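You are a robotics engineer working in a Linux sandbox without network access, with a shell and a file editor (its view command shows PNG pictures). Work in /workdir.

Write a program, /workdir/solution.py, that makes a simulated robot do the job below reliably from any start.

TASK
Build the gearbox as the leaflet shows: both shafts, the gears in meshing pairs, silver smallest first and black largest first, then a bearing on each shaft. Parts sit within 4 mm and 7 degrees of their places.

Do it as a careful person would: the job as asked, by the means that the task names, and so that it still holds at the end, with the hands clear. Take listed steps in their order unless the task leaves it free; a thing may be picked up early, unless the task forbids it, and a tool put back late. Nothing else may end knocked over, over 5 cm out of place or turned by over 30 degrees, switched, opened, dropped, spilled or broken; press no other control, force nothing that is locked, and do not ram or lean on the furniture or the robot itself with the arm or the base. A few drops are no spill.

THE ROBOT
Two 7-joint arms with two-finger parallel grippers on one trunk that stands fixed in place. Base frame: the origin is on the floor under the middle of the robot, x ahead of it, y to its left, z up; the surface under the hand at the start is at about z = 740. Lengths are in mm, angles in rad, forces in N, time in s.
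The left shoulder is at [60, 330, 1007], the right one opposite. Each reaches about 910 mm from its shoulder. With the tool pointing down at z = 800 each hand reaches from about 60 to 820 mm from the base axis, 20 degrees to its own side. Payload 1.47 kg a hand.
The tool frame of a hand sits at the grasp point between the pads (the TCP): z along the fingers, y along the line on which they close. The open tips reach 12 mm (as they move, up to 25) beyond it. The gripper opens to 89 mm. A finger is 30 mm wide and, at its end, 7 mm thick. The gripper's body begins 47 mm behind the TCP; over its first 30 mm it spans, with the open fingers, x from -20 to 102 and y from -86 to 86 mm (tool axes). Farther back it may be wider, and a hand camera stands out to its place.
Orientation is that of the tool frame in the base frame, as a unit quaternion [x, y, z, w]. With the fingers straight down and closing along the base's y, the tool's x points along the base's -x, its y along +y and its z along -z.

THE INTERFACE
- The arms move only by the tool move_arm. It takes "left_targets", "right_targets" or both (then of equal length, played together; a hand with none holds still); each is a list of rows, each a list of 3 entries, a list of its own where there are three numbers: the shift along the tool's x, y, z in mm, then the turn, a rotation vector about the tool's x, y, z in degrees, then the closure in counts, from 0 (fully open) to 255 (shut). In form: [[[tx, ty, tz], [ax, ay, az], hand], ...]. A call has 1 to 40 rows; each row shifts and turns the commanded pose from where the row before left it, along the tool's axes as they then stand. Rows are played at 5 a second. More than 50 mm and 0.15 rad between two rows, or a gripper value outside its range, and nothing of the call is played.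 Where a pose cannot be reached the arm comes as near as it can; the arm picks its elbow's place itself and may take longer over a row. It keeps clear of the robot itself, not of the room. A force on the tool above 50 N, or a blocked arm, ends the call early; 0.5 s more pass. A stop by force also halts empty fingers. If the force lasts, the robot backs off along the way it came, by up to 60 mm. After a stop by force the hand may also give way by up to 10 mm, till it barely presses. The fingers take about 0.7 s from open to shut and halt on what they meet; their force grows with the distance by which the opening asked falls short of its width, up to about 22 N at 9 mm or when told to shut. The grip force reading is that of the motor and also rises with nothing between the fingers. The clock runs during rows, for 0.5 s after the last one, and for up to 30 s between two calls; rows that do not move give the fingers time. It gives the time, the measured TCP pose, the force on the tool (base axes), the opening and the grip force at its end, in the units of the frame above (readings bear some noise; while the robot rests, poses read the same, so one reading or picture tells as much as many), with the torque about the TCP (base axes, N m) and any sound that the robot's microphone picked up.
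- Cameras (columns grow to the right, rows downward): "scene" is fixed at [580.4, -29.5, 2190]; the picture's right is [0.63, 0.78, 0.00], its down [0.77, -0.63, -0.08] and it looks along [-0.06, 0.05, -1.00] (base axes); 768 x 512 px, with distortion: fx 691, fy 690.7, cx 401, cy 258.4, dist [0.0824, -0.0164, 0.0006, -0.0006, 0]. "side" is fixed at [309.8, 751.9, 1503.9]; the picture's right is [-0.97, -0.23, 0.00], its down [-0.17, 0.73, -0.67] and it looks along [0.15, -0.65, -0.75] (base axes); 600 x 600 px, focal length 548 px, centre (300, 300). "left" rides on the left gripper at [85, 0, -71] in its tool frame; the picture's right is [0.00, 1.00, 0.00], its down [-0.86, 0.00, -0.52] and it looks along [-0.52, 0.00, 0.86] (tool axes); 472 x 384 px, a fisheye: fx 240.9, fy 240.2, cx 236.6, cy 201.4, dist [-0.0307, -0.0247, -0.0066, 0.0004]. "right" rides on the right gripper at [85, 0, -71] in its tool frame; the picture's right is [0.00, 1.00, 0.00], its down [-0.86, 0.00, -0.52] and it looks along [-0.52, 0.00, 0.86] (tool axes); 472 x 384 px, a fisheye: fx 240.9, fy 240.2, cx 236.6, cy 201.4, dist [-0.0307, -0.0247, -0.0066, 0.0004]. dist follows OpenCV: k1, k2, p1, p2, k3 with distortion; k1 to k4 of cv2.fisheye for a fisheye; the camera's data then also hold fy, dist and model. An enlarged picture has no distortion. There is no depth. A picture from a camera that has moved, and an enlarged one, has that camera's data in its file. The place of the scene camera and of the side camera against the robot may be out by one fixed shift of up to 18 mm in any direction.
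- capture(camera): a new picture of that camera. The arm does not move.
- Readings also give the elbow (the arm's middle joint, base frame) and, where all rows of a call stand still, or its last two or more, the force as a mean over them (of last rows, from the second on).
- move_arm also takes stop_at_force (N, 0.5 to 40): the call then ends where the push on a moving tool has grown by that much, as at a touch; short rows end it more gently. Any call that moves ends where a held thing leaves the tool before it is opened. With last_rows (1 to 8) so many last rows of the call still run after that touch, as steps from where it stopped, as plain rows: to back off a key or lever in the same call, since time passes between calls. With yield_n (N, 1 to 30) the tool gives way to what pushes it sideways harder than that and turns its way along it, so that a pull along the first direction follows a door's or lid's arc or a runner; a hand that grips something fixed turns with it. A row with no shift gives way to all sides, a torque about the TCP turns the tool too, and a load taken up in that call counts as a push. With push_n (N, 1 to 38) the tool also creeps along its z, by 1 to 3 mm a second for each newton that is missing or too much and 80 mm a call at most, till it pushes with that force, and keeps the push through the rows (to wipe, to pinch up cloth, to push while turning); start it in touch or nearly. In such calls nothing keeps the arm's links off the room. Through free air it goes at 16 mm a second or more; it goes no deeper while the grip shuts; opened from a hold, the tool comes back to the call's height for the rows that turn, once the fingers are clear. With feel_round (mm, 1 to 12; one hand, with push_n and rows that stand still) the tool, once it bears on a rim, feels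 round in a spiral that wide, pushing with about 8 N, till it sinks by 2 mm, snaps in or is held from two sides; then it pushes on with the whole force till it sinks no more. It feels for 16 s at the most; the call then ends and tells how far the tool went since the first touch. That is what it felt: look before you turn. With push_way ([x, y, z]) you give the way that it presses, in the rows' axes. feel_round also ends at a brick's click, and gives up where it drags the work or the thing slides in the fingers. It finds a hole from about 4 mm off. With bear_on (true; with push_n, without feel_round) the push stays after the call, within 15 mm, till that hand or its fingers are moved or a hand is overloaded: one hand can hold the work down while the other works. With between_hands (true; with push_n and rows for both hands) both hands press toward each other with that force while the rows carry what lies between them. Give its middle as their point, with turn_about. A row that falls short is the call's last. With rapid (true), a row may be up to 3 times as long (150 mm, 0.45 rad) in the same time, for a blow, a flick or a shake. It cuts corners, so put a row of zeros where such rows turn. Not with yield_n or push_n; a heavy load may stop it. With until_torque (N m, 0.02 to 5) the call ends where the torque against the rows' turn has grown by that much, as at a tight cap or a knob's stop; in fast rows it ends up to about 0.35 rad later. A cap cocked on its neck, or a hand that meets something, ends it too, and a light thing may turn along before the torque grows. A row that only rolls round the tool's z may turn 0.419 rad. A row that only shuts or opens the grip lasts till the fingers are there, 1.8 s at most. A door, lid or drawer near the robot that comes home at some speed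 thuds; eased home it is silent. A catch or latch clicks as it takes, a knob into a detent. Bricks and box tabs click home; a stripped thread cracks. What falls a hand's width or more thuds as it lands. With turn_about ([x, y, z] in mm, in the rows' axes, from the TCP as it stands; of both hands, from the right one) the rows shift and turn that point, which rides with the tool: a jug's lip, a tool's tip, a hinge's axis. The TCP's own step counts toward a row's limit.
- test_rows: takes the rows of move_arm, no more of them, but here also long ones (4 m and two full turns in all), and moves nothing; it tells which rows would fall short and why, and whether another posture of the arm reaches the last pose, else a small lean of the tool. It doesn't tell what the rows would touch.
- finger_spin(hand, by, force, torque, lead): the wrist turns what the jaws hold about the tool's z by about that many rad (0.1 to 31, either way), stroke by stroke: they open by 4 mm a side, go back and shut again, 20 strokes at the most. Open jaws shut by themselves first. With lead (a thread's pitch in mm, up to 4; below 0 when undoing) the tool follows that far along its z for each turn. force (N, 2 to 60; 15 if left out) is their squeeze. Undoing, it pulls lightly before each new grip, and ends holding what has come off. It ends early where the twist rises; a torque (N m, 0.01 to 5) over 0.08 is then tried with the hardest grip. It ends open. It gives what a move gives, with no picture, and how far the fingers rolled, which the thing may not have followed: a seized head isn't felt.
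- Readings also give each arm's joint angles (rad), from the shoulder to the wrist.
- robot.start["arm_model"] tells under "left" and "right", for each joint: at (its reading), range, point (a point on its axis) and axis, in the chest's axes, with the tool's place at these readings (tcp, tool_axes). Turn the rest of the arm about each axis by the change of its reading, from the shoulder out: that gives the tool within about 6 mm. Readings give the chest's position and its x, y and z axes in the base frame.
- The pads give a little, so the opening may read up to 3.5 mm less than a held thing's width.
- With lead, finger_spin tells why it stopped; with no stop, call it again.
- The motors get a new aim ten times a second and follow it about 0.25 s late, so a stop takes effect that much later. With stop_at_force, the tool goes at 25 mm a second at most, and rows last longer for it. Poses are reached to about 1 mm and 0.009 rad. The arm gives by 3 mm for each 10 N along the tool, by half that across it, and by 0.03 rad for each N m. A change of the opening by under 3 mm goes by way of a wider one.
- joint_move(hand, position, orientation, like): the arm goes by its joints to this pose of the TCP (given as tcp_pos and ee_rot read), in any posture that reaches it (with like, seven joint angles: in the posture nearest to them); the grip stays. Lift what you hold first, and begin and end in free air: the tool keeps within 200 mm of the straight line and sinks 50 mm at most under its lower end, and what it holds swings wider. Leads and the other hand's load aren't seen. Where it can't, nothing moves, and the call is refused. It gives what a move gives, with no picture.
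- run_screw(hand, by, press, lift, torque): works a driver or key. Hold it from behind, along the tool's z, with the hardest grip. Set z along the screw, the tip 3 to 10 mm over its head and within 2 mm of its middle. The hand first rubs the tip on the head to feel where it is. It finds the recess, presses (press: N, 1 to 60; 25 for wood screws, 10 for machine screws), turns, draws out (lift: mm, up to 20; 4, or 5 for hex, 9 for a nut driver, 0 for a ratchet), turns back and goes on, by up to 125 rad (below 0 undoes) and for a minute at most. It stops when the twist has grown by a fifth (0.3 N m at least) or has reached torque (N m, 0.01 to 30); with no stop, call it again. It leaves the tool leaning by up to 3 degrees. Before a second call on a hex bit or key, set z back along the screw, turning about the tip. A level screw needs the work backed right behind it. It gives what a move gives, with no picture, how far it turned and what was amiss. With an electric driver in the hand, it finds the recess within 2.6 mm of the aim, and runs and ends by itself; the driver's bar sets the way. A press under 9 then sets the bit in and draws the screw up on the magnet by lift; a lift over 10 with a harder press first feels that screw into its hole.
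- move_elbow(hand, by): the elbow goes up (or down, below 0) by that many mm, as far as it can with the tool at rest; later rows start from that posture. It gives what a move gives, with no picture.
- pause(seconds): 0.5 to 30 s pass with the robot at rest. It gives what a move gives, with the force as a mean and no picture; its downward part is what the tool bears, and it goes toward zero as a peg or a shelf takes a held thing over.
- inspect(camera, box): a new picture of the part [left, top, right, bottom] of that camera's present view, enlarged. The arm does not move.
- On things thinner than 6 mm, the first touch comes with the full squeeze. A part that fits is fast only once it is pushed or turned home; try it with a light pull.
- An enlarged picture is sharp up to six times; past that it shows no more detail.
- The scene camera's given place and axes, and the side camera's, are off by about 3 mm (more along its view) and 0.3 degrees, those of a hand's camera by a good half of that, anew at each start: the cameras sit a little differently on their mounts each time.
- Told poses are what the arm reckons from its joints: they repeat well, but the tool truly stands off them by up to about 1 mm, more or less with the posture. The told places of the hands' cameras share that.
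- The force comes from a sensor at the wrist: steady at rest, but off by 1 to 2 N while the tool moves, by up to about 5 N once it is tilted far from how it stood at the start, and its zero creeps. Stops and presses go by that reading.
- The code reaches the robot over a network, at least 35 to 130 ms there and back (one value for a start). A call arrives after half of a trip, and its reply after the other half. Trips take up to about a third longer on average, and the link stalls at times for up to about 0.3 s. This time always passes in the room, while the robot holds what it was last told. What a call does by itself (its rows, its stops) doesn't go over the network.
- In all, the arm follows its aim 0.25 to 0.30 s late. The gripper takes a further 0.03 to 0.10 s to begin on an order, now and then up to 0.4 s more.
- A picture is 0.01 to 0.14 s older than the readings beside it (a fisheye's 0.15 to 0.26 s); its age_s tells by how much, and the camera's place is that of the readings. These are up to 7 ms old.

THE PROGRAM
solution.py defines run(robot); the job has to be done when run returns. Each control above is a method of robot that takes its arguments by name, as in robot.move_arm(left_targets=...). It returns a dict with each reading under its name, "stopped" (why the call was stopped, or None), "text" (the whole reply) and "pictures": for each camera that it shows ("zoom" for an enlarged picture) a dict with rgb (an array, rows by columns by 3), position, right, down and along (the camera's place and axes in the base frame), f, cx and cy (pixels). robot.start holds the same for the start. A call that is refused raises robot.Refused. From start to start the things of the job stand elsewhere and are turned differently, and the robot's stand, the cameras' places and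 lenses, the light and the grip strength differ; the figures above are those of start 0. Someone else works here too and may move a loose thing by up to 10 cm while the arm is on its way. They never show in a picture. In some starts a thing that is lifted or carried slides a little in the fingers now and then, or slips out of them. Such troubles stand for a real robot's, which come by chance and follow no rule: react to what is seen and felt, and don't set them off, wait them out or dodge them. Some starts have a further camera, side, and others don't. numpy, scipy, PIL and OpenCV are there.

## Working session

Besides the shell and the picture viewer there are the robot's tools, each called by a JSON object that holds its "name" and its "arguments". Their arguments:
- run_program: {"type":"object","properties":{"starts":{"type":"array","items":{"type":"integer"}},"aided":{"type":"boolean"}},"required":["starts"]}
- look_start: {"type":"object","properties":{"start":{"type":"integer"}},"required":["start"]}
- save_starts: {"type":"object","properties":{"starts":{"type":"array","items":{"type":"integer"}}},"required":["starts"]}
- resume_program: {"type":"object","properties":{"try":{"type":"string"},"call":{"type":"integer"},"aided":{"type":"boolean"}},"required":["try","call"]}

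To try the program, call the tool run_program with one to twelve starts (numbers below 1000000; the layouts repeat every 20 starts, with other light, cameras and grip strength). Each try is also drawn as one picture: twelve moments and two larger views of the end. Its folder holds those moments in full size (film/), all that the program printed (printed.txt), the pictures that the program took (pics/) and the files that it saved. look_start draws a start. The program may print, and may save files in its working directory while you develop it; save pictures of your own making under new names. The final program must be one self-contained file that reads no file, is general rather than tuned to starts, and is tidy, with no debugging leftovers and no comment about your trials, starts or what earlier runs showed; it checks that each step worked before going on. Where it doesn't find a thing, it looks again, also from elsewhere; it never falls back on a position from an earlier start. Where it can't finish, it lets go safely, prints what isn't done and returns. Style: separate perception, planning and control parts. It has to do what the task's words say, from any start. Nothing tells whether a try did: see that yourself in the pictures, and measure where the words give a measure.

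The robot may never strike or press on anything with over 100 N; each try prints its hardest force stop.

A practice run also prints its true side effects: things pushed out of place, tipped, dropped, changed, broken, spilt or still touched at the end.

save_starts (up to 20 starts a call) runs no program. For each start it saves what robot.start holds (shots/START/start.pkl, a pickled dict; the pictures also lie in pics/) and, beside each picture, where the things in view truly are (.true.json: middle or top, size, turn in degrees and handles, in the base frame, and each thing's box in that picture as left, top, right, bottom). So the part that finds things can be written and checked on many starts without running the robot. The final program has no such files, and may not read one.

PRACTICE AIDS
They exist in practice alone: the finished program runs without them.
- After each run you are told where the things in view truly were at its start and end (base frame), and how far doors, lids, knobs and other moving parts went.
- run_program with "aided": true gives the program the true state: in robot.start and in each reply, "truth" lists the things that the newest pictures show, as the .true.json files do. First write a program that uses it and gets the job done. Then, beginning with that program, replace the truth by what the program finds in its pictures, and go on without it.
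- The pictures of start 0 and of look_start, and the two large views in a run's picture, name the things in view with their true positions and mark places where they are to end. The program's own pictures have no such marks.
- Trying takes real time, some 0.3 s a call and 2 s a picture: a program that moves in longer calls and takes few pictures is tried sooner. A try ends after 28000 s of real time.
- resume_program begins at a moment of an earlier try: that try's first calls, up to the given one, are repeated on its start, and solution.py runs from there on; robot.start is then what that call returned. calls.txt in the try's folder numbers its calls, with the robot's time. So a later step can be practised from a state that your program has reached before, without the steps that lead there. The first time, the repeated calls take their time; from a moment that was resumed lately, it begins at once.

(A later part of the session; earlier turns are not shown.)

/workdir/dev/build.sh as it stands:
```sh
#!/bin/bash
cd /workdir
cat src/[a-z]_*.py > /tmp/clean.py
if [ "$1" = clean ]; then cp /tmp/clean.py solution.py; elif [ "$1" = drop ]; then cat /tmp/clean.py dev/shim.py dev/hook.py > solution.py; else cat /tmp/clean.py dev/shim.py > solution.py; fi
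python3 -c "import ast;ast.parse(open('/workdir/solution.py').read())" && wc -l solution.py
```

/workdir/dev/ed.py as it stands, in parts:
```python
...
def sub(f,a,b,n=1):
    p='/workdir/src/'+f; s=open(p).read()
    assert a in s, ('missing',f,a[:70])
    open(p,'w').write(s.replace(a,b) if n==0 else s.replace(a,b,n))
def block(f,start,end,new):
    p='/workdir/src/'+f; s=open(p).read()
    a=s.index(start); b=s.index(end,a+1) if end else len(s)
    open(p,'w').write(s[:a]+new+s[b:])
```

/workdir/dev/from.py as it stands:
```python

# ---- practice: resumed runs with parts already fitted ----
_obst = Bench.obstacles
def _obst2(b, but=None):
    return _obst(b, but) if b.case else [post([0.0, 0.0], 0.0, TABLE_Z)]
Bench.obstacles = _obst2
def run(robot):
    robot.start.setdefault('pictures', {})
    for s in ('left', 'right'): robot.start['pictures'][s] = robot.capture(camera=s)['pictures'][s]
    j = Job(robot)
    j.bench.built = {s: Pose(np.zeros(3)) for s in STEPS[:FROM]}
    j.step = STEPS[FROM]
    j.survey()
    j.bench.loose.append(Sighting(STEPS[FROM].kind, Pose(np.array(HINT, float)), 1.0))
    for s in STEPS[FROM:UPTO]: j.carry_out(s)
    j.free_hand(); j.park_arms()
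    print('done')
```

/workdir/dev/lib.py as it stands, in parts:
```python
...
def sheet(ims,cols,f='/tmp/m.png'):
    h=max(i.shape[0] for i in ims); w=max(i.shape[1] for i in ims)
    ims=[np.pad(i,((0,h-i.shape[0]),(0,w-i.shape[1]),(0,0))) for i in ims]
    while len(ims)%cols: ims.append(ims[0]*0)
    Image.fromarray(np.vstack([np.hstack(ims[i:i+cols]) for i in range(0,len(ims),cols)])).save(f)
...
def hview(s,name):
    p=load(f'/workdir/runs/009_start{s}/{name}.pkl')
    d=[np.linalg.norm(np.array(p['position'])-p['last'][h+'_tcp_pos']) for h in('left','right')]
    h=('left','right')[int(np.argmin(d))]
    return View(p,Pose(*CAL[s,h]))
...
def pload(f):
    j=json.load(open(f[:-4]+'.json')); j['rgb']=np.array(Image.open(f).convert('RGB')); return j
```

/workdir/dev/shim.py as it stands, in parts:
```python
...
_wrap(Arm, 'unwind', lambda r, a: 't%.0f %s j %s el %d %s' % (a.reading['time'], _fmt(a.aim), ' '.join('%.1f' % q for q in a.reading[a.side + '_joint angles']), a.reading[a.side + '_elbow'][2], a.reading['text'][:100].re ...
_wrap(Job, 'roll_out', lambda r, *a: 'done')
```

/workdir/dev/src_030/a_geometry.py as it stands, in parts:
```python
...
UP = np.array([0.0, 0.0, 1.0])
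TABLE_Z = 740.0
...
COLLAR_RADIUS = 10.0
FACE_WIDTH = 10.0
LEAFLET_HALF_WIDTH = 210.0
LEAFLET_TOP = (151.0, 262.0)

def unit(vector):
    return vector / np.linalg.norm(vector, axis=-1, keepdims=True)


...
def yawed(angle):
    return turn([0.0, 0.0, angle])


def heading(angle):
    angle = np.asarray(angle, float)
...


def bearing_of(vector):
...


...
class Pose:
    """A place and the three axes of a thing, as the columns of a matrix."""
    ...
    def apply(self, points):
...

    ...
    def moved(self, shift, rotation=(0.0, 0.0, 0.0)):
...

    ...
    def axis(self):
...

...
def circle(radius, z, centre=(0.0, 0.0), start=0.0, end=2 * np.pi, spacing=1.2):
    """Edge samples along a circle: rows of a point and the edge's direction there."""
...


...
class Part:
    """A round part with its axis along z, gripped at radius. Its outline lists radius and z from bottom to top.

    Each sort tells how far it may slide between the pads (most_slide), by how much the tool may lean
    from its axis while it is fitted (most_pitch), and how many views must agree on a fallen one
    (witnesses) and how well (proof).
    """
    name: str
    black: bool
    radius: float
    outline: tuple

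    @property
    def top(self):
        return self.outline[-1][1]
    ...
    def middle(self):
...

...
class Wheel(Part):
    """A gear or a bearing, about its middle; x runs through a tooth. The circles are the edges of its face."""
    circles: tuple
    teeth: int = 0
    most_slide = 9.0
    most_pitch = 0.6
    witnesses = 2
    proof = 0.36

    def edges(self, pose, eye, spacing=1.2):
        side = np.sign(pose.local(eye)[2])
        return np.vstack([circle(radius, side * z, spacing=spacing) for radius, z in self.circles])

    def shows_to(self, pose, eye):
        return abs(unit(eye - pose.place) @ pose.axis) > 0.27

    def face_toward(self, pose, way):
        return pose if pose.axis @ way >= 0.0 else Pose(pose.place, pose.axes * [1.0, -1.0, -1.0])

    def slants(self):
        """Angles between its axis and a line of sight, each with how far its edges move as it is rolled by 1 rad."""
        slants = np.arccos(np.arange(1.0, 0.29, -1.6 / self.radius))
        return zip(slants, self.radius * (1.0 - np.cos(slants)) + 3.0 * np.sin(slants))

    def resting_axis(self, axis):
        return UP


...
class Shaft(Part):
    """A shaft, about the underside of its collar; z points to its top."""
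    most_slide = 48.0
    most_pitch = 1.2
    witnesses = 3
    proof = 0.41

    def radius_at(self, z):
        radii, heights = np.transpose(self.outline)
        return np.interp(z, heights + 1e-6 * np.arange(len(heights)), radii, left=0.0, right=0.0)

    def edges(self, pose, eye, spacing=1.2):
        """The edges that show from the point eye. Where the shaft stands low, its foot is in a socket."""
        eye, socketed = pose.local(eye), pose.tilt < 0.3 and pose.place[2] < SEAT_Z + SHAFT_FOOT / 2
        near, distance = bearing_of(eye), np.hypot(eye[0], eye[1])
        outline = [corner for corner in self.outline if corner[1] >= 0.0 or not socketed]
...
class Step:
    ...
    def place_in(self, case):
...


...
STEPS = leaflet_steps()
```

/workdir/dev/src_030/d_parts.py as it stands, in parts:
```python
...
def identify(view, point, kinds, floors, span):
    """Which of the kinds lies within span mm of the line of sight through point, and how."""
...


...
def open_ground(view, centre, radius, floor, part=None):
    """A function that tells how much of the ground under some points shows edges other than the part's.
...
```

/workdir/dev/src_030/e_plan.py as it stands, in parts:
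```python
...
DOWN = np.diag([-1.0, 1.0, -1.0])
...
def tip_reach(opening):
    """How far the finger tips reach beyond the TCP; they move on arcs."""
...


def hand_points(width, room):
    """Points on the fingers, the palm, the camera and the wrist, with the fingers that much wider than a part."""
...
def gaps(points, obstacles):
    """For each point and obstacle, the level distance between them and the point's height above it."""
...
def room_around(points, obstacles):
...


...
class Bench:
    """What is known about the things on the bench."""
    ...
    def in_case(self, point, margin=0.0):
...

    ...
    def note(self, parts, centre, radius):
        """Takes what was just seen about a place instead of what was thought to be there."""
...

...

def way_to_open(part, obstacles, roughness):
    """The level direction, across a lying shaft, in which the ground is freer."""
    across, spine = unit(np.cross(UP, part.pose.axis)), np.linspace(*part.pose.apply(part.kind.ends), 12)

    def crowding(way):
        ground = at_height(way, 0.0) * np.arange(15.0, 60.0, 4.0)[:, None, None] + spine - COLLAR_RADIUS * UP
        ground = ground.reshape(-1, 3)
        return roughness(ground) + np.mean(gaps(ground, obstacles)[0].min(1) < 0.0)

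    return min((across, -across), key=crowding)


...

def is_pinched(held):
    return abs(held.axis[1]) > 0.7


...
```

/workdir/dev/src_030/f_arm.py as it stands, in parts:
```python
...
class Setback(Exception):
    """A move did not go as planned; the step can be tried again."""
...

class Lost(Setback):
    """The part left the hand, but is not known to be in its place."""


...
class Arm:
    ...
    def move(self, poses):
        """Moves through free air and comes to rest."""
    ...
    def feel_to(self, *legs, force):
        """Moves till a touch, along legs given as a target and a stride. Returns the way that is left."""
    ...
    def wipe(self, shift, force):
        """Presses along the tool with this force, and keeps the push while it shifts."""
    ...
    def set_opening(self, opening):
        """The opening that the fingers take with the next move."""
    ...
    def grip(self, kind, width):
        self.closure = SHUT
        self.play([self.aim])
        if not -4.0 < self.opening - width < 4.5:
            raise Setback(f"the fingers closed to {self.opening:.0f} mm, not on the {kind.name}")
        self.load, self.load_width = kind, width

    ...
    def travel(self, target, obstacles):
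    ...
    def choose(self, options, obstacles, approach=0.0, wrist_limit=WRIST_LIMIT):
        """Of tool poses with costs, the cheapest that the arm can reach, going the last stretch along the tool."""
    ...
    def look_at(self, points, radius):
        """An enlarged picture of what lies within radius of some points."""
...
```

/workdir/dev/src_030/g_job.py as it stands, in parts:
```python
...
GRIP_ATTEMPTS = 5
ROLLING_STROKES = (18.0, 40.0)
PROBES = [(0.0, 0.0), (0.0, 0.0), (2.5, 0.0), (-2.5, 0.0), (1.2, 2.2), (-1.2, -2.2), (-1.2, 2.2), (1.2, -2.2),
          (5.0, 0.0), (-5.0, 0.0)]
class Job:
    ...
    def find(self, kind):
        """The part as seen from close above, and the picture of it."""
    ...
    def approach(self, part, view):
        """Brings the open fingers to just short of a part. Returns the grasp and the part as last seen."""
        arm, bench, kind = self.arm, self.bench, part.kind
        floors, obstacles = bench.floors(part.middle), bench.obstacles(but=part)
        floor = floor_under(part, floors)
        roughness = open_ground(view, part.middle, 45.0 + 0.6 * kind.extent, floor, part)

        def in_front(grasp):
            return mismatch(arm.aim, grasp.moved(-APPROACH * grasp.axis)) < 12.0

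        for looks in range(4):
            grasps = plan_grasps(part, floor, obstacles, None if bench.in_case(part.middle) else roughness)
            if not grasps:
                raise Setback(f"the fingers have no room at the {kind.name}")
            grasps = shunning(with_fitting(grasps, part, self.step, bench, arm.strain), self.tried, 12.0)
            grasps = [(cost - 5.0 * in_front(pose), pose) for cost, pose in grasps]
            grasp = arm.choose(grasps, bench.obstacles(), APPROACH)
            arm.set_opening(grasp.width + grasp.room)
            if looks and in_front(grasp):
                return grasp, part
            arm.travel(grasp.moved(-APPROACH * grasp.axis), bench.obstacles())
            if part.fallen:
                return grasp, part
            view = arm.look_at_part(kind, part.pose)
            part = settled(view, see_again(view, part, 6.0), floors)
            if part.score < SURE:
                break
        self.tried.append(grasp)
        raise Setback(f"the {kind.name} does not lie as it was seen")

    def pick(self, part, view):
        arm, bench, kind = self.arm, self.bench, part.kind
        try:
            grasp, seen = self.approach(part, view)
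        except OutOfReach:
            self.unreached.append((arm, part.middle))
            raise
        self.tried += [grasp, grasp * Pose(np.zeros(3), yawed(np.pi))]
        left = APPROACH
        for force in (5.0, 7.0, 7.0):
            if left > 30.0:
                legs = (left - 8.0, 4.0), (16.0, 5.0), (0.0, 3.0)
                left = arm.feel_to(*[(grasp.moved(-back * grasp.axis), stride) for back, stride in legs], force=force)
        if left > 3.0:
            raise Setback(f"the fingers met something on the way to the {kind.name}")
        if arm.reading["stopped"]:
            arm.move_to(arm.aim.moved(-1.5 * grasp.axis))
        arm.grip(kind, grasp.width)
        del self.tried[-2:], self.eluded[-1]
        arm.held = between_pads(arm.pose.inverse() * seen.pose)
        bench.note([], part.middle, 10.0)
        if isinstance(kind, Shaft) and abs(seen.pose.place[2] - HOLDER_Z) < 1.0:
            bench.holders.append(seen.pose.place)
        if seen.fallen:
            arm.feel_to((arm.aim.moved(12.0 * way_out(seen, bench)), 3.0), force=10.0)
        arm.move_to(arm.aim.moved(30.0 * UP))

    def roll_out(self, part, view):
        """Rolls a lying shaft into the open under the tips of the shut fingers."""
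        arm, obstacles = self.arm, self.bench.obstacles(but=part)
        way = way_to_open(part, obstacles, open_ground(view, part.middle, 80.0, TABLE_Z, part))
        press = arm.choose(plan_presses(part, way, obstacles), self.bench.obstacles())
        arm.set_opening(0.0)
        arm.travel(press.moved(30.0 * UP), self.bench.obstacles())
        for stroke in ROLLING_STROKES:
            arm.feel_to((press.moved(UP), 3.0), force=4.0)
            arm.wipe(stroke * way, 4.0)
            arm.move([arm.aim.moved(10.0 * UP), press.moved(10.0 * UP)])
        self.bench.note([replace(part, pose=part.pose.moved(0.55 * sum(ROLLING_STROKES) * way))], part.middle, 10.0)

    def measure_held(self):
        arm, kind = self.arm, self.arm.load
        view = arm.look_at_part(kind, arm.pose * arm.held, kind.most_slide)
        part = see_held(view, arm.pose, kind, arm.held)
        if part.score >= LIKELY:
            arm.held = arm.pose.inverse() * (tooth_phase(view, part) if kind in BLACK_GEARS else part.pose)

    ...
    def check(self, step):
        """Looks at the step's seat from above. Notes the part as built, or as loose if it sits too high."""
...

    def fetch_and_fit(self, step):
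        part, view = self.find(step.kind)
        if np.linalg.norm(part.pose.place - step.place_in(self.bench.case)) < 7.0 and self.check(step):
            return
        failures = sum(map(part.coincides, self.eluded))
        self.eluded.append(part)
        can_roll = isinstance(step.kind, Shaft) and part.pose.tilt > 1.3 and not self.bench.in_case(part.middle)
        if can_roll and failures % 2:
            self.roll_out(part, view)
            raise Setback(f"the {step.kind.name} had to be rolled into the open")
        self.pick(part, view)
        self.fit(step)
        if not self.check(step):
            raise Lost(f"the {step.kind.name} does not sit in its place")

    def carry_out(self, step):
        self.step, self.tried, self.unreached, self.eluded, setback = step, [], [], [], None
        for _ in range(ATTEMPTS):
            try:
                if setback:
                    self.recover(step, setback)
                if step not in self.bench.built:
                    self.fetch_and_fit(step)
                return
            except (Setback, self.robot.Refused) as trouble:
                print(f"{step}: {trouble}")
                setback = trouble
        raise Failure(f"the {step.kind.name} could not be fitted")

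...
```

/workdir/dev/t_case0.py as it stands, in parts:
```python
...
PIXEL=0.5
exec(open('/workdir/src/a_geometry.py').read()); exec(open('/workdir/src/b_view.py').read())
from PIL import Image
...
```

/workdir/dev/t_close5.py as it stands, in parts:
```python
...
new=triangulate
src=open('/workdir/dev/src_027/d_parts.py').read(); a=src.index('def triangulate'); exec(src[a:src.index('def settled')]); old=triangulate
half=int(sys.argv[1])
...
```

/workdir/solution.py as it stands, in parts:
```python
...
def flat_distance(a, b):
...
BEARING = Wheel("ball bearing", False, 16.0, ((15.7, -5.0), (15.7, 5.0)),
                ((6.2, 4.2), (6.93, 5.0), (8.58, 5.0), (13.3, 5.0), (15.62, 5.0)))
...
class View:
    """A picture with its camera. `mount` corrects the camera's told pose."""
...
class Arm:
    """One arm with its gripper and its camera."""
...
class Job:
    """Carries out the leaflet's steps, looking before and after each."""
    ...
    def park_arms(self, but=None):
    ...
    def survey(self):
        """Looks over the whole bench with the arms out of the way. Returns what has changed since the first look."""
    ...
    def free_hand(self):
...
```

```bash
cd /workdir; cat /tmp/reg0.txt /tmp/reg1.txt | grep -c "^ok";  cat /tmp/reg0.txt /tmp/reg1.txt | grep -v "^ok" | cut -c1-200; ls runs/030_start101 runs/030_start101/pics | head -40; ls runs/030_start101/pics | wc -l; awk '{printf "%s:%s:%s ", $1,$2,substr($4,1,4)}' runs/030_start101/calls.txt | cut -c3000-9000
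```

```text
69
END
DIFF 022_start18 small black gear 132 None old [ 418.68 -171.61  798.47] 0.43 new [441.15 -79.81 753.4 ] tilt 68 0.0
END
runs/030_start101:
calls.txt
film
film.png
pics
printed.txt
solution.py

runs/030_start101/pics:
000_left.json
000_left.png
000_right.json
000_right.png
000_scene.json
000_scene.png
000_side.json
000_side.png
009_scene.json
009_scene.png
010_zoom.json
010_zoom.png
011_zoom.json
011_zoom.png
012_zoom.json
012_zoom.png
013_zoom.json
013_zoom.png
014_zoom.json
014_zoom.png
015_zoom.json
015_zoom.png
016_zoom.json
016_zoom.png
017_zoom.json
017_zoom.png
021_left.json
021_left.png
024_left.json
024_left.png
028_left.json
444
:455.1:test 213:456.5:move 214:456.6:capt 215:456.7:insp 216:456.9:test 217:461.5:move 218:462.9:move 219:464.0:join 220:464.3:test 221:467.5:move 222:467.6:insp 223:475.1:test 224:478.4:move 225:478.5:insp 226:485.2:test 227:489.2:move 228:490.7:move 229:492.1:move 230:492.2:test 231:495.1:move 232:495.1:capt 233:495.3:insp 234:495.6:test 235:497.0:move 236:498.6:move 237:503.6:move 238:505.0:move 239:506.8:move 240:507.1:test 241:508.4:move 242:508.5:capt 243:508.6:insp 244:508.8:test 245:512.8:move 246:514.0:join 247:514.2:test 248:517.8:move 249:519.2:move 250:519.2:insp 251:521.4:test 252:523.0:move 253:523.0:insp 254:525.2:test 255:529.4:move 256:530.6:move 257:532.0:move 258:532.1:test 259:535.1:move 260:535.2:capt 261:535.3:insp 262:535.5:test 263:536.9:move 264:538.1:move 265:543.3:move 266:544.3:move 267:545.9:move 268:546.2:test 269:547.6:move 270:547.6:capt 271:547.8:insp 272:548.0:test 273:552.8:move 274:554.2:move 275:555.3:join 276:555.6:test 277:559.2:move 278:559.3:insp 279:563.5:test 280:566.5:move 281:566.5:insp 282:570.9:test 283:574.9:move 284:576.4:move 285:577.8:move 286:577.9:test 287:580.9:move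 288:581.0:capt 289:581.1:insp 290:581.4:test 291:582.8:move 292:584.4:move 293:589.2:move 294:590.2:move 295:591.8:move 296:592.0:test 297:593.4:move 298:593.5:capt 299:593.6:insp 300:594.0:test 301:596.2:move 302:596.3:insp 303:603.2:test 304:607.0:move 305:607.1:insp 306:613.1:test 307:617.3:move 308:618.8:move 309:620.2:move 310:620.3:test 311:622.9:move 312:623.9:move 313:625.4:move 314:625.7:test 315:628.1:move 316:628.2:capt 317:628.3:insp 318:628.6:test 319:632.6:move 320:632.7:insp 321:633.1:test 322:634.9:move 323:635.0:insp 324:635.1:insp 325:635.2:insp 326:635.3:insp 327:638.4:test 328:642.4:move 329:643.3:join 330:643.6:test 331:647.4:move 332:648.8:move 333:648.9:insp 334:657.1:test 335:659.5:move 336:659.6:insp 337:666.2:test 338:670.4:move 339:672.6:move 340:672.9:test 341:674.3:move 342:674.4:insp 343:681.9:test 344:687.3:move 345:687.4:insp 346:693.6:test 347:697.7:move 348:699.9:move 349:700.2:test 350:702.2:move 351:702.2:insp 352:708.4:test 353:712.0:move 354:712.0:insp 355:718.2:test 356:722.3:move 357:724.5:move 358:724.8:test 359:726.6:move 360:726.7:insp 361:733.0:test 362:736.8:move 363:736.9:insp 364:742.6:test 365:746.8:move 366:749.0:move 367:749.3:test 368:751.3:move 369:751.4:insp 370:757.2:test 371:759.2:move 372:759.3:insp 373:765.0:test 374:769.3:move 375:771.5:move 376:771.8:test 377:773.1:move 378:773.2:insp 379:773.8:test 380:775.6:move 381:775.7:insp 382:775.8:insp 383:775.9:insp 384:775.9:insp 385:780.4:test 386:782.2:move 387:782.3:insp 388:782.9:test 389:784.5:move 390:784.6:insp 391:784.9:test 392:788.5:move 393:790.1:move 394:790.1:insp 395:790.4:test 396:796.2:move 397:796.3:insp 398:796.6:test 399:800.2:move 400:800.3:insp 401:820.6:test 402:824.5:move 403:825.9:move 404:827.5:join 405:827.5:capt 406:827.7:insp 407:827.8:insp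 408:827.8:insp 409:827.9:insp 410:828.0:insp 411:828.1:insp 412:828.2:insp 413:828.3:insp 414:840.5:test 415:844.3:move 416:845.6:move 417:845.7:insp 418:846.1:test 419:850.1:move 420:851.5:move 421:852.5:join 422:852.8:test 423:856.8:move 424:856.8:insp 425:859.3:test 426:863.3:move 427:864.2:join 428:864.5:test 429:868.1:move 430:869.5:move 431:869.6:insp 432:871.3:test 433:875.1:move 434:876.5:move 435:877.3:join 436:877.7:test 437:881.1:move 438:881.1:insp 439:883.0:test 440:886.5:move 441:887.4:join 442:887.6:test 443:890.8:move 444:890.9:insp 445:891.0:test 446:894.4:move 447:895.2:join 448:895.5:test 449:900.1:move 450:900.2:insp 451:900.5:test 452:904.1:move 453:904.1:insp 454:904.4:test 455:908.0:move 456:908.1:insp 457:908.4:test 458:916.0:move 459:917.8:move 460:917.9:insp 461:935.9:test 462:939.7:move 463:940.7:join 464:941.1:test 465:945.1:move 466:946.5:move 467:946.5:insp 468:946.8:test 469:950.4:move 470:950.5:insp 471:950.7:test 472:954.3:move 473:956.2:move 474:956.3:insp 475:956.6:test 476:964.7:move 477:964.8:insp 478:986.3:test 479:988.7:move 480:988.8:insp 481:989.1:test 482:992.7:move 483:992.7:insp 484:993.0:test 485:997.0:move 486:997.1:insp 487:997.4:test 488:1000.6:move 489:1000.6:insp 490:1014.9:test 491:1018.3:move 492:1022.5:join 493:1022.9:test 494:1026.1:move 495:1026.2:insp 496:1026.6:test 497:1030.2:move 498:1030.3:insp 499:1030.5:test 500:1034.1:move 501:1034.2:insp 502:1034.5:test 503:1038.1:move 504:1038.2:insp 505:1052.8:test 506:1056.2:move 507:1060.2:join 508:1060.6:test 509:1063.6:move 510:1063.7:insp 511:1064.0:test 512:1067.6:move 513:1067.7:insp 514:1068.0:test 515:1071.5:move 516:1071.8:insp 517:1072.1:test 518:1075.7:move 519:1075.8:insp 520:1090.5:test 521:1094.1:move 522:1095.3:join 523:1095.7:test 524:1099.7:move 525:1099.8:insp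 526:1100.0:test 527:1103.6:move 528:1103.7:insp 529:1103.9:test 530:1107.5:move 531:1107.6:insp 532:1107.8:test 533:1111.5:move 534:1111.5:insp 535:1111.8:test 536:1114.2:move 537:1114.2:insp 538:1114.5:test 539:1118.1:move 540:1118.2:insp 541:1118.5:test 542:1122.1:move 543:1122.2:insp 544:1122.5:test 545:1130.1:move 546:1130.2:insp 547:1160.2:test 548:1162.2:move 549:1162.3:insp 550:1162.7:test 551:1166.7:move 552:1166.8:insp 553:1167.0:test 554:1170.6:move 555:1170.7:insp 556:1171.0:test 557:1174.2:move 558:1174.3:insp 559:1174.6:test 560:1181.2:move 561:1181.3:insp 562:1181.6:test 563:1185.2:move 564:1185.3:insp 565:1185.6:test 566:1189.2:move 567:1189.3:insp 568:1189.6:test 569:1196.8:move 570:1196.8:insp 571:1226.9:test 572:1231.2:move 573:1232.4:join 574:1232.8:test 575:1235.5:move 576:1235.6:insp 577:1240.7:test 578:1243.5:move 579:1244.9:move 580:1245.0:insp 581:1247.8:test 582:1251.4:move 583:1252.8:move 584:1253.8:join 585:1254.3:test 586:1257.1:move 587:1257.2:insp 588:1257.9:test 589:1260.1:move 590:1260.2:insp 591:1260.6:test 592:1263.4:move 593:1264.3:join 594:1264.7:test 595:1268.9:move 596:1270.3:move 597:1270.4:insp 598:1271.0:test 599:1274.2:move 600:1275.3:join 601:1275.7:test 602:1279.7:move 603:1279.8:insp 604:1282
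```

View /workdir/runs/030_start101/film.png

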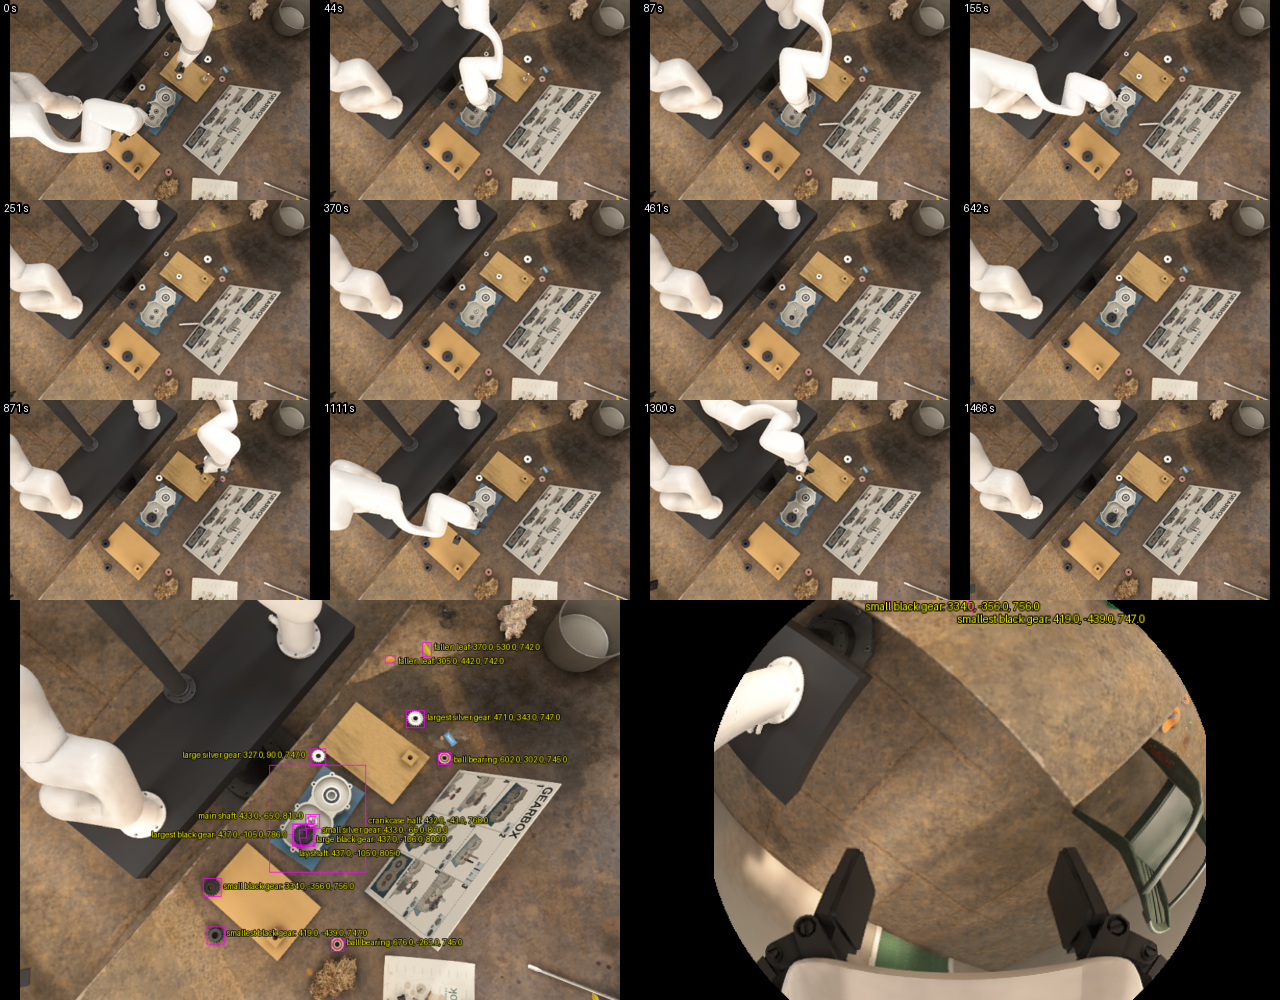

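```bash
cd /workdir; ls runs/030_start101/pics | grep png | tr '\n' ' ' | cut -c1200-2600; echo; cat runs/030_start101/pics/333_zoom.json 2>/dev/null | head -c 900; sed -n 1,30p dev/v.py
```

```text
7_zoom.png 360_zoom.png 361_zoom.png 362_zoom.png 363_zoom.png 371_zoom.png 374_zoom.png 380_zoom.png 384_zoom.png 390_zoom.png 393_zoom.png 400_zoom.png 403_zoom.png 409_zoom.png 413_zoom.png 419_zoom.png 422_zoom.png 423_zoom.png 424_zoom.png 425_zoom.png 428_zoom.png 431_zoom.png 435_zoom.png 438_zoom.png 442_zoom.png 447_scene.png 448_zoom.png 449_zoom.png 450_zoom.png 451_zoom.png 452_zoom.png 453_zoom.png 454_zoom.png 455_zoom.png 459_zoom.png 466_zoom.png 473_zoom.png 481_zoom.png 487_zoom.png 493_zoom.png 496_zoom.png 499_zoom.png 504_zoom.png 511_zoom.png 514_zoom.png 518_zoom.png 521_zoom.png 525_zoom.png 528_zoom.png 531_zoom.png 534_zoom.png 540_zoom.png 543_zoom.png 546_zoom.png 549_zoom.png 556_zoom.png 559_zoom.png 562_zoom.png 565_zoom.png 571_zoom.png 574_zoom.png 577_zoom.png 581_zoom.png 584_zoom.png 587_zoom.png 590_zoom.png 593_zoom.png 596_zoom.png 599_zoom.png 603_zoom.png 606_zoom.png 609_zoom.png 612_zoom.png 615_zoom.png 618_zoom.png 625_zoom.png 629_zoom.png 636_zoom.png 639_zoom.png 646_zoom.png 652_zoom.png 655_zoom.png 656_zoom.png 657_zoom.png 658_zoom.png 667_zoom.png 670_zoom.png 671_zoom.png 672_zoom.png 673_zoom.png 676_zoom.png 679_zoom.png 680_zoom.png 681_zoom.png 682_zoom.png 686_zoom.png 689_zoom.png 690_zoom.png 691_zoom.png 692_zoom.png 695_zoom.png 702_zoom.png 703_zoom.png 704_zoom.png 705_zoom.png 712_zoom.png 717_zoom.png 718_zoom.pn

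exec(open('/workdir/dev/lib.py').read())
def vload(run,n):
    p,m,t,h=load(f'/workdir/runs/{run}/v{int(n):03d}.pkl')
    return View(p,m and Pose(*m)),Pose(*t),h and Pose(*h)
if __name__=='__main__' and len(sys.argv)>2:
    ims=[vload(sys.argv[1],n)[0].picture['rgb'].copy() for n in sys.argv[2:]]
    for im,n in zip(ims,sys.argv[2:]): cv2.putText(im,n,(5,20),0,0.6,(255,255,0),2)
    S=float(os.environ.get('S',0.75))
    sheet([cv2.resize(i,None,fx=S,fy=S,interpolation=cv2.INTER_AREA) for i in ims],min(len(ims),int(os.environ.get('C',5))))
```

```bash
cd /workdir; cat > dev/p.py <<'E'
exec(open('/workdir/dev/lib.py').read())
run=sys.argv[1]; ims=[]
for n in sys.argv[2:]:
    f=glob.glob(f'/workdir/runs/{run}/pics/{int(n):03d}_*.png')[0]; p=pload(f); im=p['rgb'].copy()
    cv2.putText(im,n,(5,20),0,0.6,(255,255,0),2); ims.append(im); print(n,np.round(p['position']),np.round(p['along'],2))
S=float(os.environ.get('S',0.75))
sheet([cv2.resize(i,None,fx=S,fy=S,interpolation=cv2.INTER_AREA) for i in ims],min(len(ims),int(os.environ.get('C',5))))
E
C=4 S=0.65 python3 dev/p.py 030_start101 371 374 380 384 390 393 400 403 409 413 419 422
```

```text
371 [328. 175. 976.] [-0.01 -0.52 -0.86]
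374 [290. 164. 901.] [ 0.23 -0.46 -0.86]
380 [286. 164. 976.] [ 0.25 -0.45 -0.86]
384 [411.  79. 901.] [-0.52  0.07 -0.85]
390 [413.  90. 975.] [-0.52  0.   -0.85]
393 [350.  10. 901.] [-0.15  0.5  -0.85]
400 [348.   7. 975.] [-0.14  0.5  -0.85]
403 [405. 107. 902.] [-0.51 -0.11 -0.85]
409 [409. 112. 976.] [-0.5  -0.13 -0.85]
413 [389. 127. 901.] [-0.45 -0.26 -0.85]
419 [401. 131. 975.] [-0.45 -0.25 -0.85]
422 [ 402.  132. 1080.] [-0.46 -0.25 -0.85]
```

View /tmp/m.png

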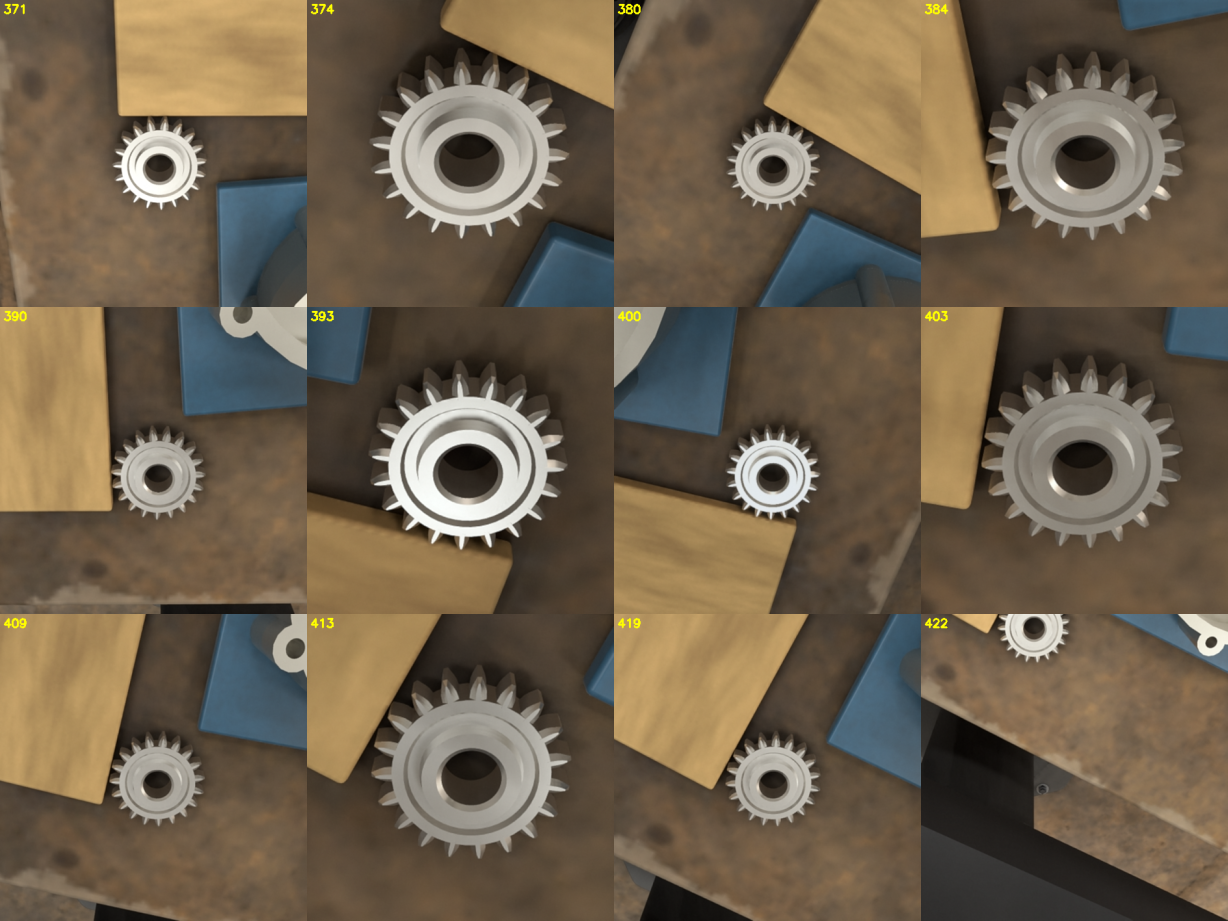

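```bash
cd /workdir; python3 - <<'E'
exec(open('dev/ed.py').read())
A,D,P,F,G='a_geometry.py','d_parts.py','e_plan.py','f_arm.py','g_job.py'
sub(A,"""    Each sort tells how far it may slide between the pads (most_slide), by how much the tool may lean
    from its axis while it is fitted (most_pitch), and how many views must agree on a fallen one
    (witnesses) and how well (proof).
""","""    Each sort tells how far it may slide between the pads (most_slide), by how much the tool may lean
    from its axis while it is fitted (most_pitch), how many views must agree on a fallen one (witnesses)
    and how well (proof), and with which strokes the finger tips move a lying one by SHOVE (strokes).
""")
sub(A,"FACE_WIDTH = 10.0\n","FACE_WIDTH = 10.0\nSHOVE = 32.0\n")
sub(A,"    proof = 0.36\n","    proof = 0.36\n    strokes = (SHOVE,)\n")
sub(A,"    proof = 0.41\n","    proof = 0.41\n    strokes = (0.55 * SHOVE, 1.25 * SHOVE)\n")
block(P,"def way_to_open(","def is_pinched(",'''def can_be_shoved(part, bench):
    """Whether a part lies flat outside the case."""
    askew = np.pi / 2 - part.pose.tilt if isinstance(part.kind, Shaft) else part.pose.tilt
    return askew < 0.25 and not bench.in_case(part.middle)


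def way_to_open(part, obstacles, roughness):
    """The level direction in which the ground is freest; a shaft rolls only across its axis."""
    kind, pose = part.kind, part.pose
    if isinstance(kind, Shaft):
        ways, outline = np.outer([1.0, -1.0], unit(np.cross(UP, pose.axis))), np.linspace(*pose.apply(kind.ends), 12)
        stretch = np.arange(15.0, 60.0, 4.0)
    else:
        ways = heading(np.radians(np.arange(0, 360, 10)))
        outline = part.middle + np.vstack([circle(kind.radius + out, 0.0, spacing=4.0)[:, :3] for out in (0.0, 12.0)])
        stretch = np.arange(4.0, SHOVE + 10.0, 4.0)

    def crowding(way):
        ground = (stretch[:, None, None] * way + outline).reshape(-1, 3)
        return roughness(ground) + np.mean(gaps(ground, obstacles)[0].min(1) < 0.0)

    return min(ways, key=crowding)


def plan_presses(part, way, obstacles):
    """Poses, each with a cost, in which the shut fingers' tips bear on a lying part that is to be shoved this way."""
    kind, points, presses = part.kind, hand_points(0.0, 0.0), []
    if isinstance(kind, Shaft):
        crest = part.middle + kind.radius_at(kind.middle[2]) * UP + 6.0 * way
        holds = [(along, yaw) for along in (-10.0, 0.0, 10.0) for yaw in (0.0, np.pi)]
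    else:
        crest, holds = part.middle + kind.top * UP, [(0.0, yaw) for yaw in np.radians(np.arange(0, 360, 30))]
    for along, yaw in holds:
        tool = Pose(crest + along * part.pose.axis + tip_reach(0.0) * UP, yawed(bearing_of(way) + yaw) @ DOWN)
        room = room_around(tool.apply(points), obstacles)
        if room > -3.0:
            presses.append((20.0 / (room + 4.0) + 0.3 * abs(along), tool))
    return presses


''')
sub(F,'''class Lost(Setback):''','''class Cramped(Setback):
    """The fingers did not get round the part where it lies."""


class Lost(Setback):''')
sub(F,'raise Setback(f"the fingers closed to','raise Cramped(f"the fingers closed to')
sub(G,'raise Setback(f"the fingers have no room','raise Cramped(f"the fingers have no room')
sub(G,'raise Setback(f"the fingers met something','raise Cramped(f"the fingers met something')
sub(G,"ROLLING_STROKES = (18.0, 40.0)\n","")
block(G,"    def roll_out(","    def measure_held(",'''    def shove(self, part):
        """Moves a lying part into the open under the tips of the shut fingers: a wheel slides, a shaft rolls."""
        arm, obstacles = self.arm, self.bench.obstacles(but=part)
        roughness = open_ground(arm.look_at(part.middle, 100.0), part.middle, 80.0, TABLE_Z, part)
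        way = way_to_open(part, obstacles, roughness)
        press = arm.choose(plan_presses(part, way, obstacles), self.bench.obstacles())
        arm.set_opening(0.0)
        arm.travel(press.moved(30.0 * UP), self.bench.obstacles())
        for stroke in part.kind.strokes:
            arm.feel_to((press.moved(UP), 3.0), force=4.0)
            arm.wipe(stroke * way, 4.0)
            arm.move([arm.aim.moved(10.0 * UP), press.moved(10.0 * UP)])
        self.bench.note([replace(part, pose=part.pose.moved(SHOVE * way))], part.middle, 10.0)

''')
block(G,"    def fetch_and_fit(","        self.pick(part, view)",'''    def fetch_and_fit(self, step, last_setback):
        part, view = self.find(step.kind)
        if np.linalg.norm(part.pose.place - step.place_in(self.bench.case)) < 7.0 and self.check(step):
            return
        stuck = isinstance(last_setback, Cramped) and any(map(part.coincides, self.eluded))
        self.eluded.append(part)
        if stuck and can_be_shoved(part, self.bench):
            self.shove(part)
            raise Setback(f"the {step.kind.name} had to be moved into the open")
''')
sub(G,"self.fetch_and_fit(step)","self.fetch_and_fit(step, setback)")
E
sed -i "s/_wrap(Job, 'roll_out'/_wrap(globals(), 'way_to_open', lambda r, *a: str(r))\n_wrap(Job, 'shove'/" dev/shim.py
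cat > /tmp/t17.py <<'E'
exec(open('/workdir/dev/lib.py').read())
case=Pose(np.array([433.3,-65.3,776.]),yawed(np.radians(-85.5)))
b=Bench(case=case); b.built={s:Pose(s.place_in(case)) for s in STEPS[:6]}
for n in (371,380,390,400,409,419):
    v=View(pload(f'/workdir/runs/030_start101/pics/{n}_zoom.png'))
    part=identify(v,np.array([327,90,754.]),[STEPS[6].kind],[740.,749.],9.0)
    r=open_ground(v,part.middle,80.0,TABLE_Z,part)
    w=way_to_open(part,b.obstacles(),r); print(n,part.pose.place,round(part.score,2),w,len(plan_presses(part,w,b.obstacles())))
E
python3 /tmp/t17.py; sed -n 326,331p runs/030_start101/calls.txt
dev/build.sh && (echo "HINT=(327,90,747); FROM=6; UPTO=7"; cat dev/from.py) >> solution.py
```

```text
371 [328.53  89.95 746.54] 0.83 [-0.87 -0.5   0.  ] 12
380 [328.35  90.75 746.32] 0.8 [-0.64 -0.77  0.  ] 12
390 [326.78  88.16 746.51] 0.76 [-0.77 -0.64  0.  ] 12
400 [325.09  89.4  746.48] 0.83 [-0.64 -0.77  0.  ] 12
409 [327.36  88.56 747.24] 0.77 [-0.64 -0.77  0.  ] 12
419 [327.62  88.43 746.29] 0.79 [-0.64 -0.77  0.  ] 12
326 635.3 s inspect
327 638.4 s test_rows
328 642.4 s move_arm
329 643.3 s joint_move
330 643.6 s test_rows
331 647.4 s move_arm
2211 solution.py
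```

{"name": "resume_program", "arguments": {"try": "030_start101", "call": 329}}

```text
start 101: the program ran to its end; ended at 762 s after 67 calls; force stops 0; side effects: none; picture: runs/031_start101/film.png
truly, at the start (base frame, mm): crankcase half middle [432.0, -43.0, 768.0], turned -86.0 degrees; main shaft middle [528.0, 237.0, 805.0], turned -90.0 degrees; smallest silver gear middle [271.0, 223.0, 747.0], turned 78.0 degrees; small silver gear middle [409.0, 163.0, 756.0], turned 55.0 degrees; large silver gear middle [287.0, -10.0, 747.0], turned -88.0 degrees; largest silver gear middle [471.0, 343.0, 747.0], turned -111.0 degrees; ball bearing middle [602.0, 302.0, 745.0], turned 65.0 degrees; lay shaft middle [542.0, -347.0, 800.0], turned -92.0 degrees; largest black gear middle [463.0, -336.0, 756.0], turned -150.0 degrees; large black gear middle [305.0, -115.0, 747.0], turned 90.0 degrees; small black gear middle [334.0, -356.0, 756.0], turned -34.0 degrees; smallest black gear middle [419.0, -439.0, 747.0], turned 60.0 degrees; ball bearing middle [676.0, -265.0, 745.0], turned 119.0 degrees; main shaft board middle [440.0, 195.0, 755.0], turned -90.0 degrees; lay shaft board middle [456.0, -302.0, 755.0], turned -92.0 degrees; pebble middle [562.0, 347.0, 742.0], turned -40.0 degrees
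truly, at the end (base frame, mm): crankcase half middle [432.0, -43.0, 768.0], turned -86.0 degrees; main shaft middle [434.0, -65.0, 810.0], turned -87.0 degrees; smallest silver gear middle [434.0, -65.0, 786.0], turned 150.0 degrees; small silver gear middle [434.0, -65.0, 800.0], turned 73.0 degrees; large silver gear middle [434.0, -65.0, 814.0], turned -116.0 degrees; largest silver gear middle [471.0, 343.0, 747.0], turned -111.0 degrees; ball bearing middle [602.0, 302.0, 745.0], turned 65.0 degrees; lay shaft middle [437.0, -105.0, 805.0], turned -88.0 degrees; largest black gear middle [437.0, -105.0, 786.0], turned 161.0 degrees; large black gear middle [437.0, -106.0, 800.0], turned 147.0 degrees; small black gear middle [334.0, -356.0, 756.0], turned -34.0 degrees; smallest black gear middle [419.0, -439.0, 747.0], turned 60.0 degrees; ball bearing middle [676.0, -265.0, 745.0], turned 119.0 degrees; fallen leaf middle [370.0, 530.0, 742.0], turned 153.0 degrees; fallen leaf middle [305.0, 442.0, 742.0], turned -125.0 degrees
truly, parts that move: choke knob slides from 0 (shut) to 13 (open) mm: 0 at the start, 0 to 0 on the way, 0 at the end
large silver gear on the main seat: the fingers met something on the way to the large silver gear
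large silver gear on the main seat: the large silver gear had to be moved into the open
done
```

```bash
cd /workdir; sed -n 8,45p runs/031_start101/log.txt | cut -c1-240
```

```text
  find_changes []
  parts_on [<ball bearing [ 674.73 -264.14  745.  ] tilt 0.0 yaw 131.4 sc 0.99>, <ball bearing [601.17 297.44 754.  ] tilt 0.0 yaw -97.9 sc 0.99>, <large silver gear [329.35  88.03 756.  ] tilt 0.0 yaw -49.8 sc 0.76>, <largest silver gear [
  survey case <[433.9  -64.78 776.  ] tilt 0.0 yaw -85.7> leaflet <[652.88  90.3  740.  ] tilt 0.0 yaw -0.5> shift [-3.34 -9.94  3.08]
  play l t674 n7 <[327.  90. 905.] tilt 0.0 yaw -90.0> err [ 0.2  0.2 -0.7]/0.3 j -1.5 0.5 2.3 2.5 -0.4 1.0 -0.5 el 1286 F [-0.  0.  0.] op 88.5 
  look_at v004
  parts_on [<large silver gear [326.77  90.3  747.  ] tilt 0.0 yaw -87.4 sc 0.76>]
  find <large silver gear [326.77  90.3  747.  ] tilt 0.0 yaw -106.4 sc 0.76>
  choose 498 options, best 20.0, took 20.0
  play l t685 n17 <[326.77  90.3  831.02] tilt 0.0 yaw -6.9> err [ 0.93 -0.5   0.38]/0.2 j -1.7 0.2 2.4 2.6 -0.2 0.7 0.7 el 1303 F [-0.  0.  0.] op 57.6 
  look_at v005
  choose 504 options, best 15.0, took 15.0
  approach [<[326.69  90.   766.02] tilt 0.0 yaw -7.0>, <large silver gear [326.69  90.   747.  ] tilt 0.0 yaw -11.7 sc 0.73>] w 42+16
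  play l t695 n18 <[326.69  90.   766.02] tilt 0.0 yaw -7.0> err [-0.19 -0.4   4.28]/0.3 j -1.7 -0.1 2.4 2.7 0.1 0.4 0.5 el 1296 F [0. 0. 1.] op 57.6 stopped in row 18 (left hand): changed by as much as was asked; the commanded pose now lie
  !! pick Cramped('the fingers met something on the way to the large silver gear')
  play l t697 n8 <[340.   89.6 905. ] tilt 0.0 yaw -7.0> err [-0.5  0.4 -0.2]/0.3 j -1.7 0.3 2.4 2.5 -0.3 0.9 0.8 el 1297 F [-0.  0.  0.] op 57.6 
  play l t699 n5 <[326.77  90.3  905.  ] tilt 0.0 yaw -0.0> err [0.43 0.2  0.  ]/0.3 j -1.7 0.4 2.5 2.5 -0.3 0.9 1.0 el 1295 F [-0.  0.  0.] op 88.5 
  look_at v006
  parts_on [<large silver gear [326.78  90.13 747.  ] tilt 0.0 yaw 7.2 sc 0.73>]
  find <large silver gear [326.78  90.13 747.  ] tilt 0.0 yaw 7.2 sc 0.73>
  look_at v007
  way_to_open [-0.94 -0.34  0.  ]
  play l t702 n8 <[326.78  90.13 808.63] tilt 0.0 yaw -10.0> err [-0.38 -0.23  0.67]/0.2 j -1.6 0.1 2.3 2.6 -0.1 0.6 0.7 el 1302 F [-0.  0.  0.] op 0.0 
  play l t704 n10 <[326.78  90.13 779.63] tilt 0.0 yaw -10.0> err [ 0.12 -0.23 -0.23]/0.3 j -1.6 -0.0 2.3 2.7 0.1 0.5 0.5 el 1298 F [-0.  0.  0.] op 0.0 
  play l t710 n22 <[296.71  79.18 779.63] tilt 0.0 yaw -10.0> err [ 0.99 -0.88 -1.13]/0.5 j -1.5 0.0 2.3 2.7 -0.0 0.4 0.6 el 1300 F [1. 1. 4.] op 0.0 
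  play l t711 n5 <[326.78  90.13 788.63] tilt 0.0 yaw -10.0> err [ 0.02  0.67 -0.23]/0.2 j -1.5 0.0 2.2 2.7 -0.0 0.5 0.6 el 1300 F [-0.  0.  0.] op 0.0 
  shove done
  play l t713 n8 <[340.   90.8 905. ] tilt 0.0 yaw -10.0> err [-0.4  0.8 -0.4]/0.2 j -1.6 0.4 2.4 2.5 -0.3 0.9 0.8 el 1292 F [-0.  0.  0.] op 0.0 
  play l t716 n5 <[296.71  79.18 905.  ] tilt 0.0 yaw -15.0> err [ 0.29  0.22 -0.5 ]/0.2 j -1.6 0.4 2.5 2.6 -0.3 1.0 0.8 el 1289 F [-0. -0.  0.] op 88.8 
  look_at v008
  parts_on [<large silver gear [311.92  81.81 747.  ] tilt 0.0 yaw -12.2 sc 0.75>]
  find <large silver gear [311.92  81.81 747.  ] tilt 0.0 yaw -12.2 sc 0.75>
  choose 770 options, best 24.2, took 24.2
  play l t725 n17 <[311.92  81.81 831.02] tilt 0.0 yaw -102.2> err [-0.02 -0.21  0.38]/0.2 j -1.2 0.4 1.9 2.6 -0.5 0.7 -0.6 el 1285 F [-0.  0.  0.] op 57.6 
  look_at v009
  choose 784 options, best 19.2, took 19.2
  approach [<[311.92  81.65 766.02] tilt 0.0 yaw -102.7>, <large silver gear [311.92  81.65 747.  ] tilt 0.0 yaw -107.4 sc 0.71>] w 42+16
  play l t734 n18 <[311.92  81.65 766.02] tilt 0.0 yaw -102.7> err [-0.02 -0.45 -0.82]/0.2 j -0.5 0.2 1.2 2.7 -0.5 0.5 -0.6 el 1288 F [-0.  0.  0.] op 57.6 
  play l t736 n1 <[311.92  81.65 766.02] tilt 0.0 yaw -102.7> err [ 0.08 -0.55 -0.72]/0.3 j -0.5 0.2 1.2 2.6 -0.5 0.5 -0.6 el 1288 F [0. 0. 0.] op 41.1 
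```

```bash
cd /workdir; cat > dev/slide.py <<'E'

def run(robot):
    robot.start.setdefault('pictures', {})
    for s in ('left', 'right'): robot.start['pictures'][s] = robot.capture(camera=s)['pictures'][s]
    j = Job(robot)
    j.bench.built = {s: Pose(np.zeros(3)) for s in STEPS[:6]}
    j.step = STEPS[6]
    j.survey()
    wipe = Arm.wipe
    for kind, force in ((STEPS[6].kind, 8.0), (STEPS[8].kind, 8.0), (STEPS[8].kind, 14.0), (STEPS[7].kind, 8.0), (STEPS[9].kind, 4.0), (STEPS[9].kind, 8.0), (BEARING, 8.0)):
        Arm.wipe = lambda a, shift, f, force=force: wipe(a, shift, force)
        part, view = j.find(kind)
        j.shove(part); j.free_hand()
        after, view = j.find(kind)
        print(kind.name, force, part.pose.place, '->', after.pose.place, round(flat_distance(part.middle, after.middle), 1))
    j.park_arms()
E
dev/build.sh && (echo "HINT=(327,90,747); FROM=6; UPTO=7"; cat dev/from.py dev/slide.py) >> solution.py
```

```text
2211 solution.py
```

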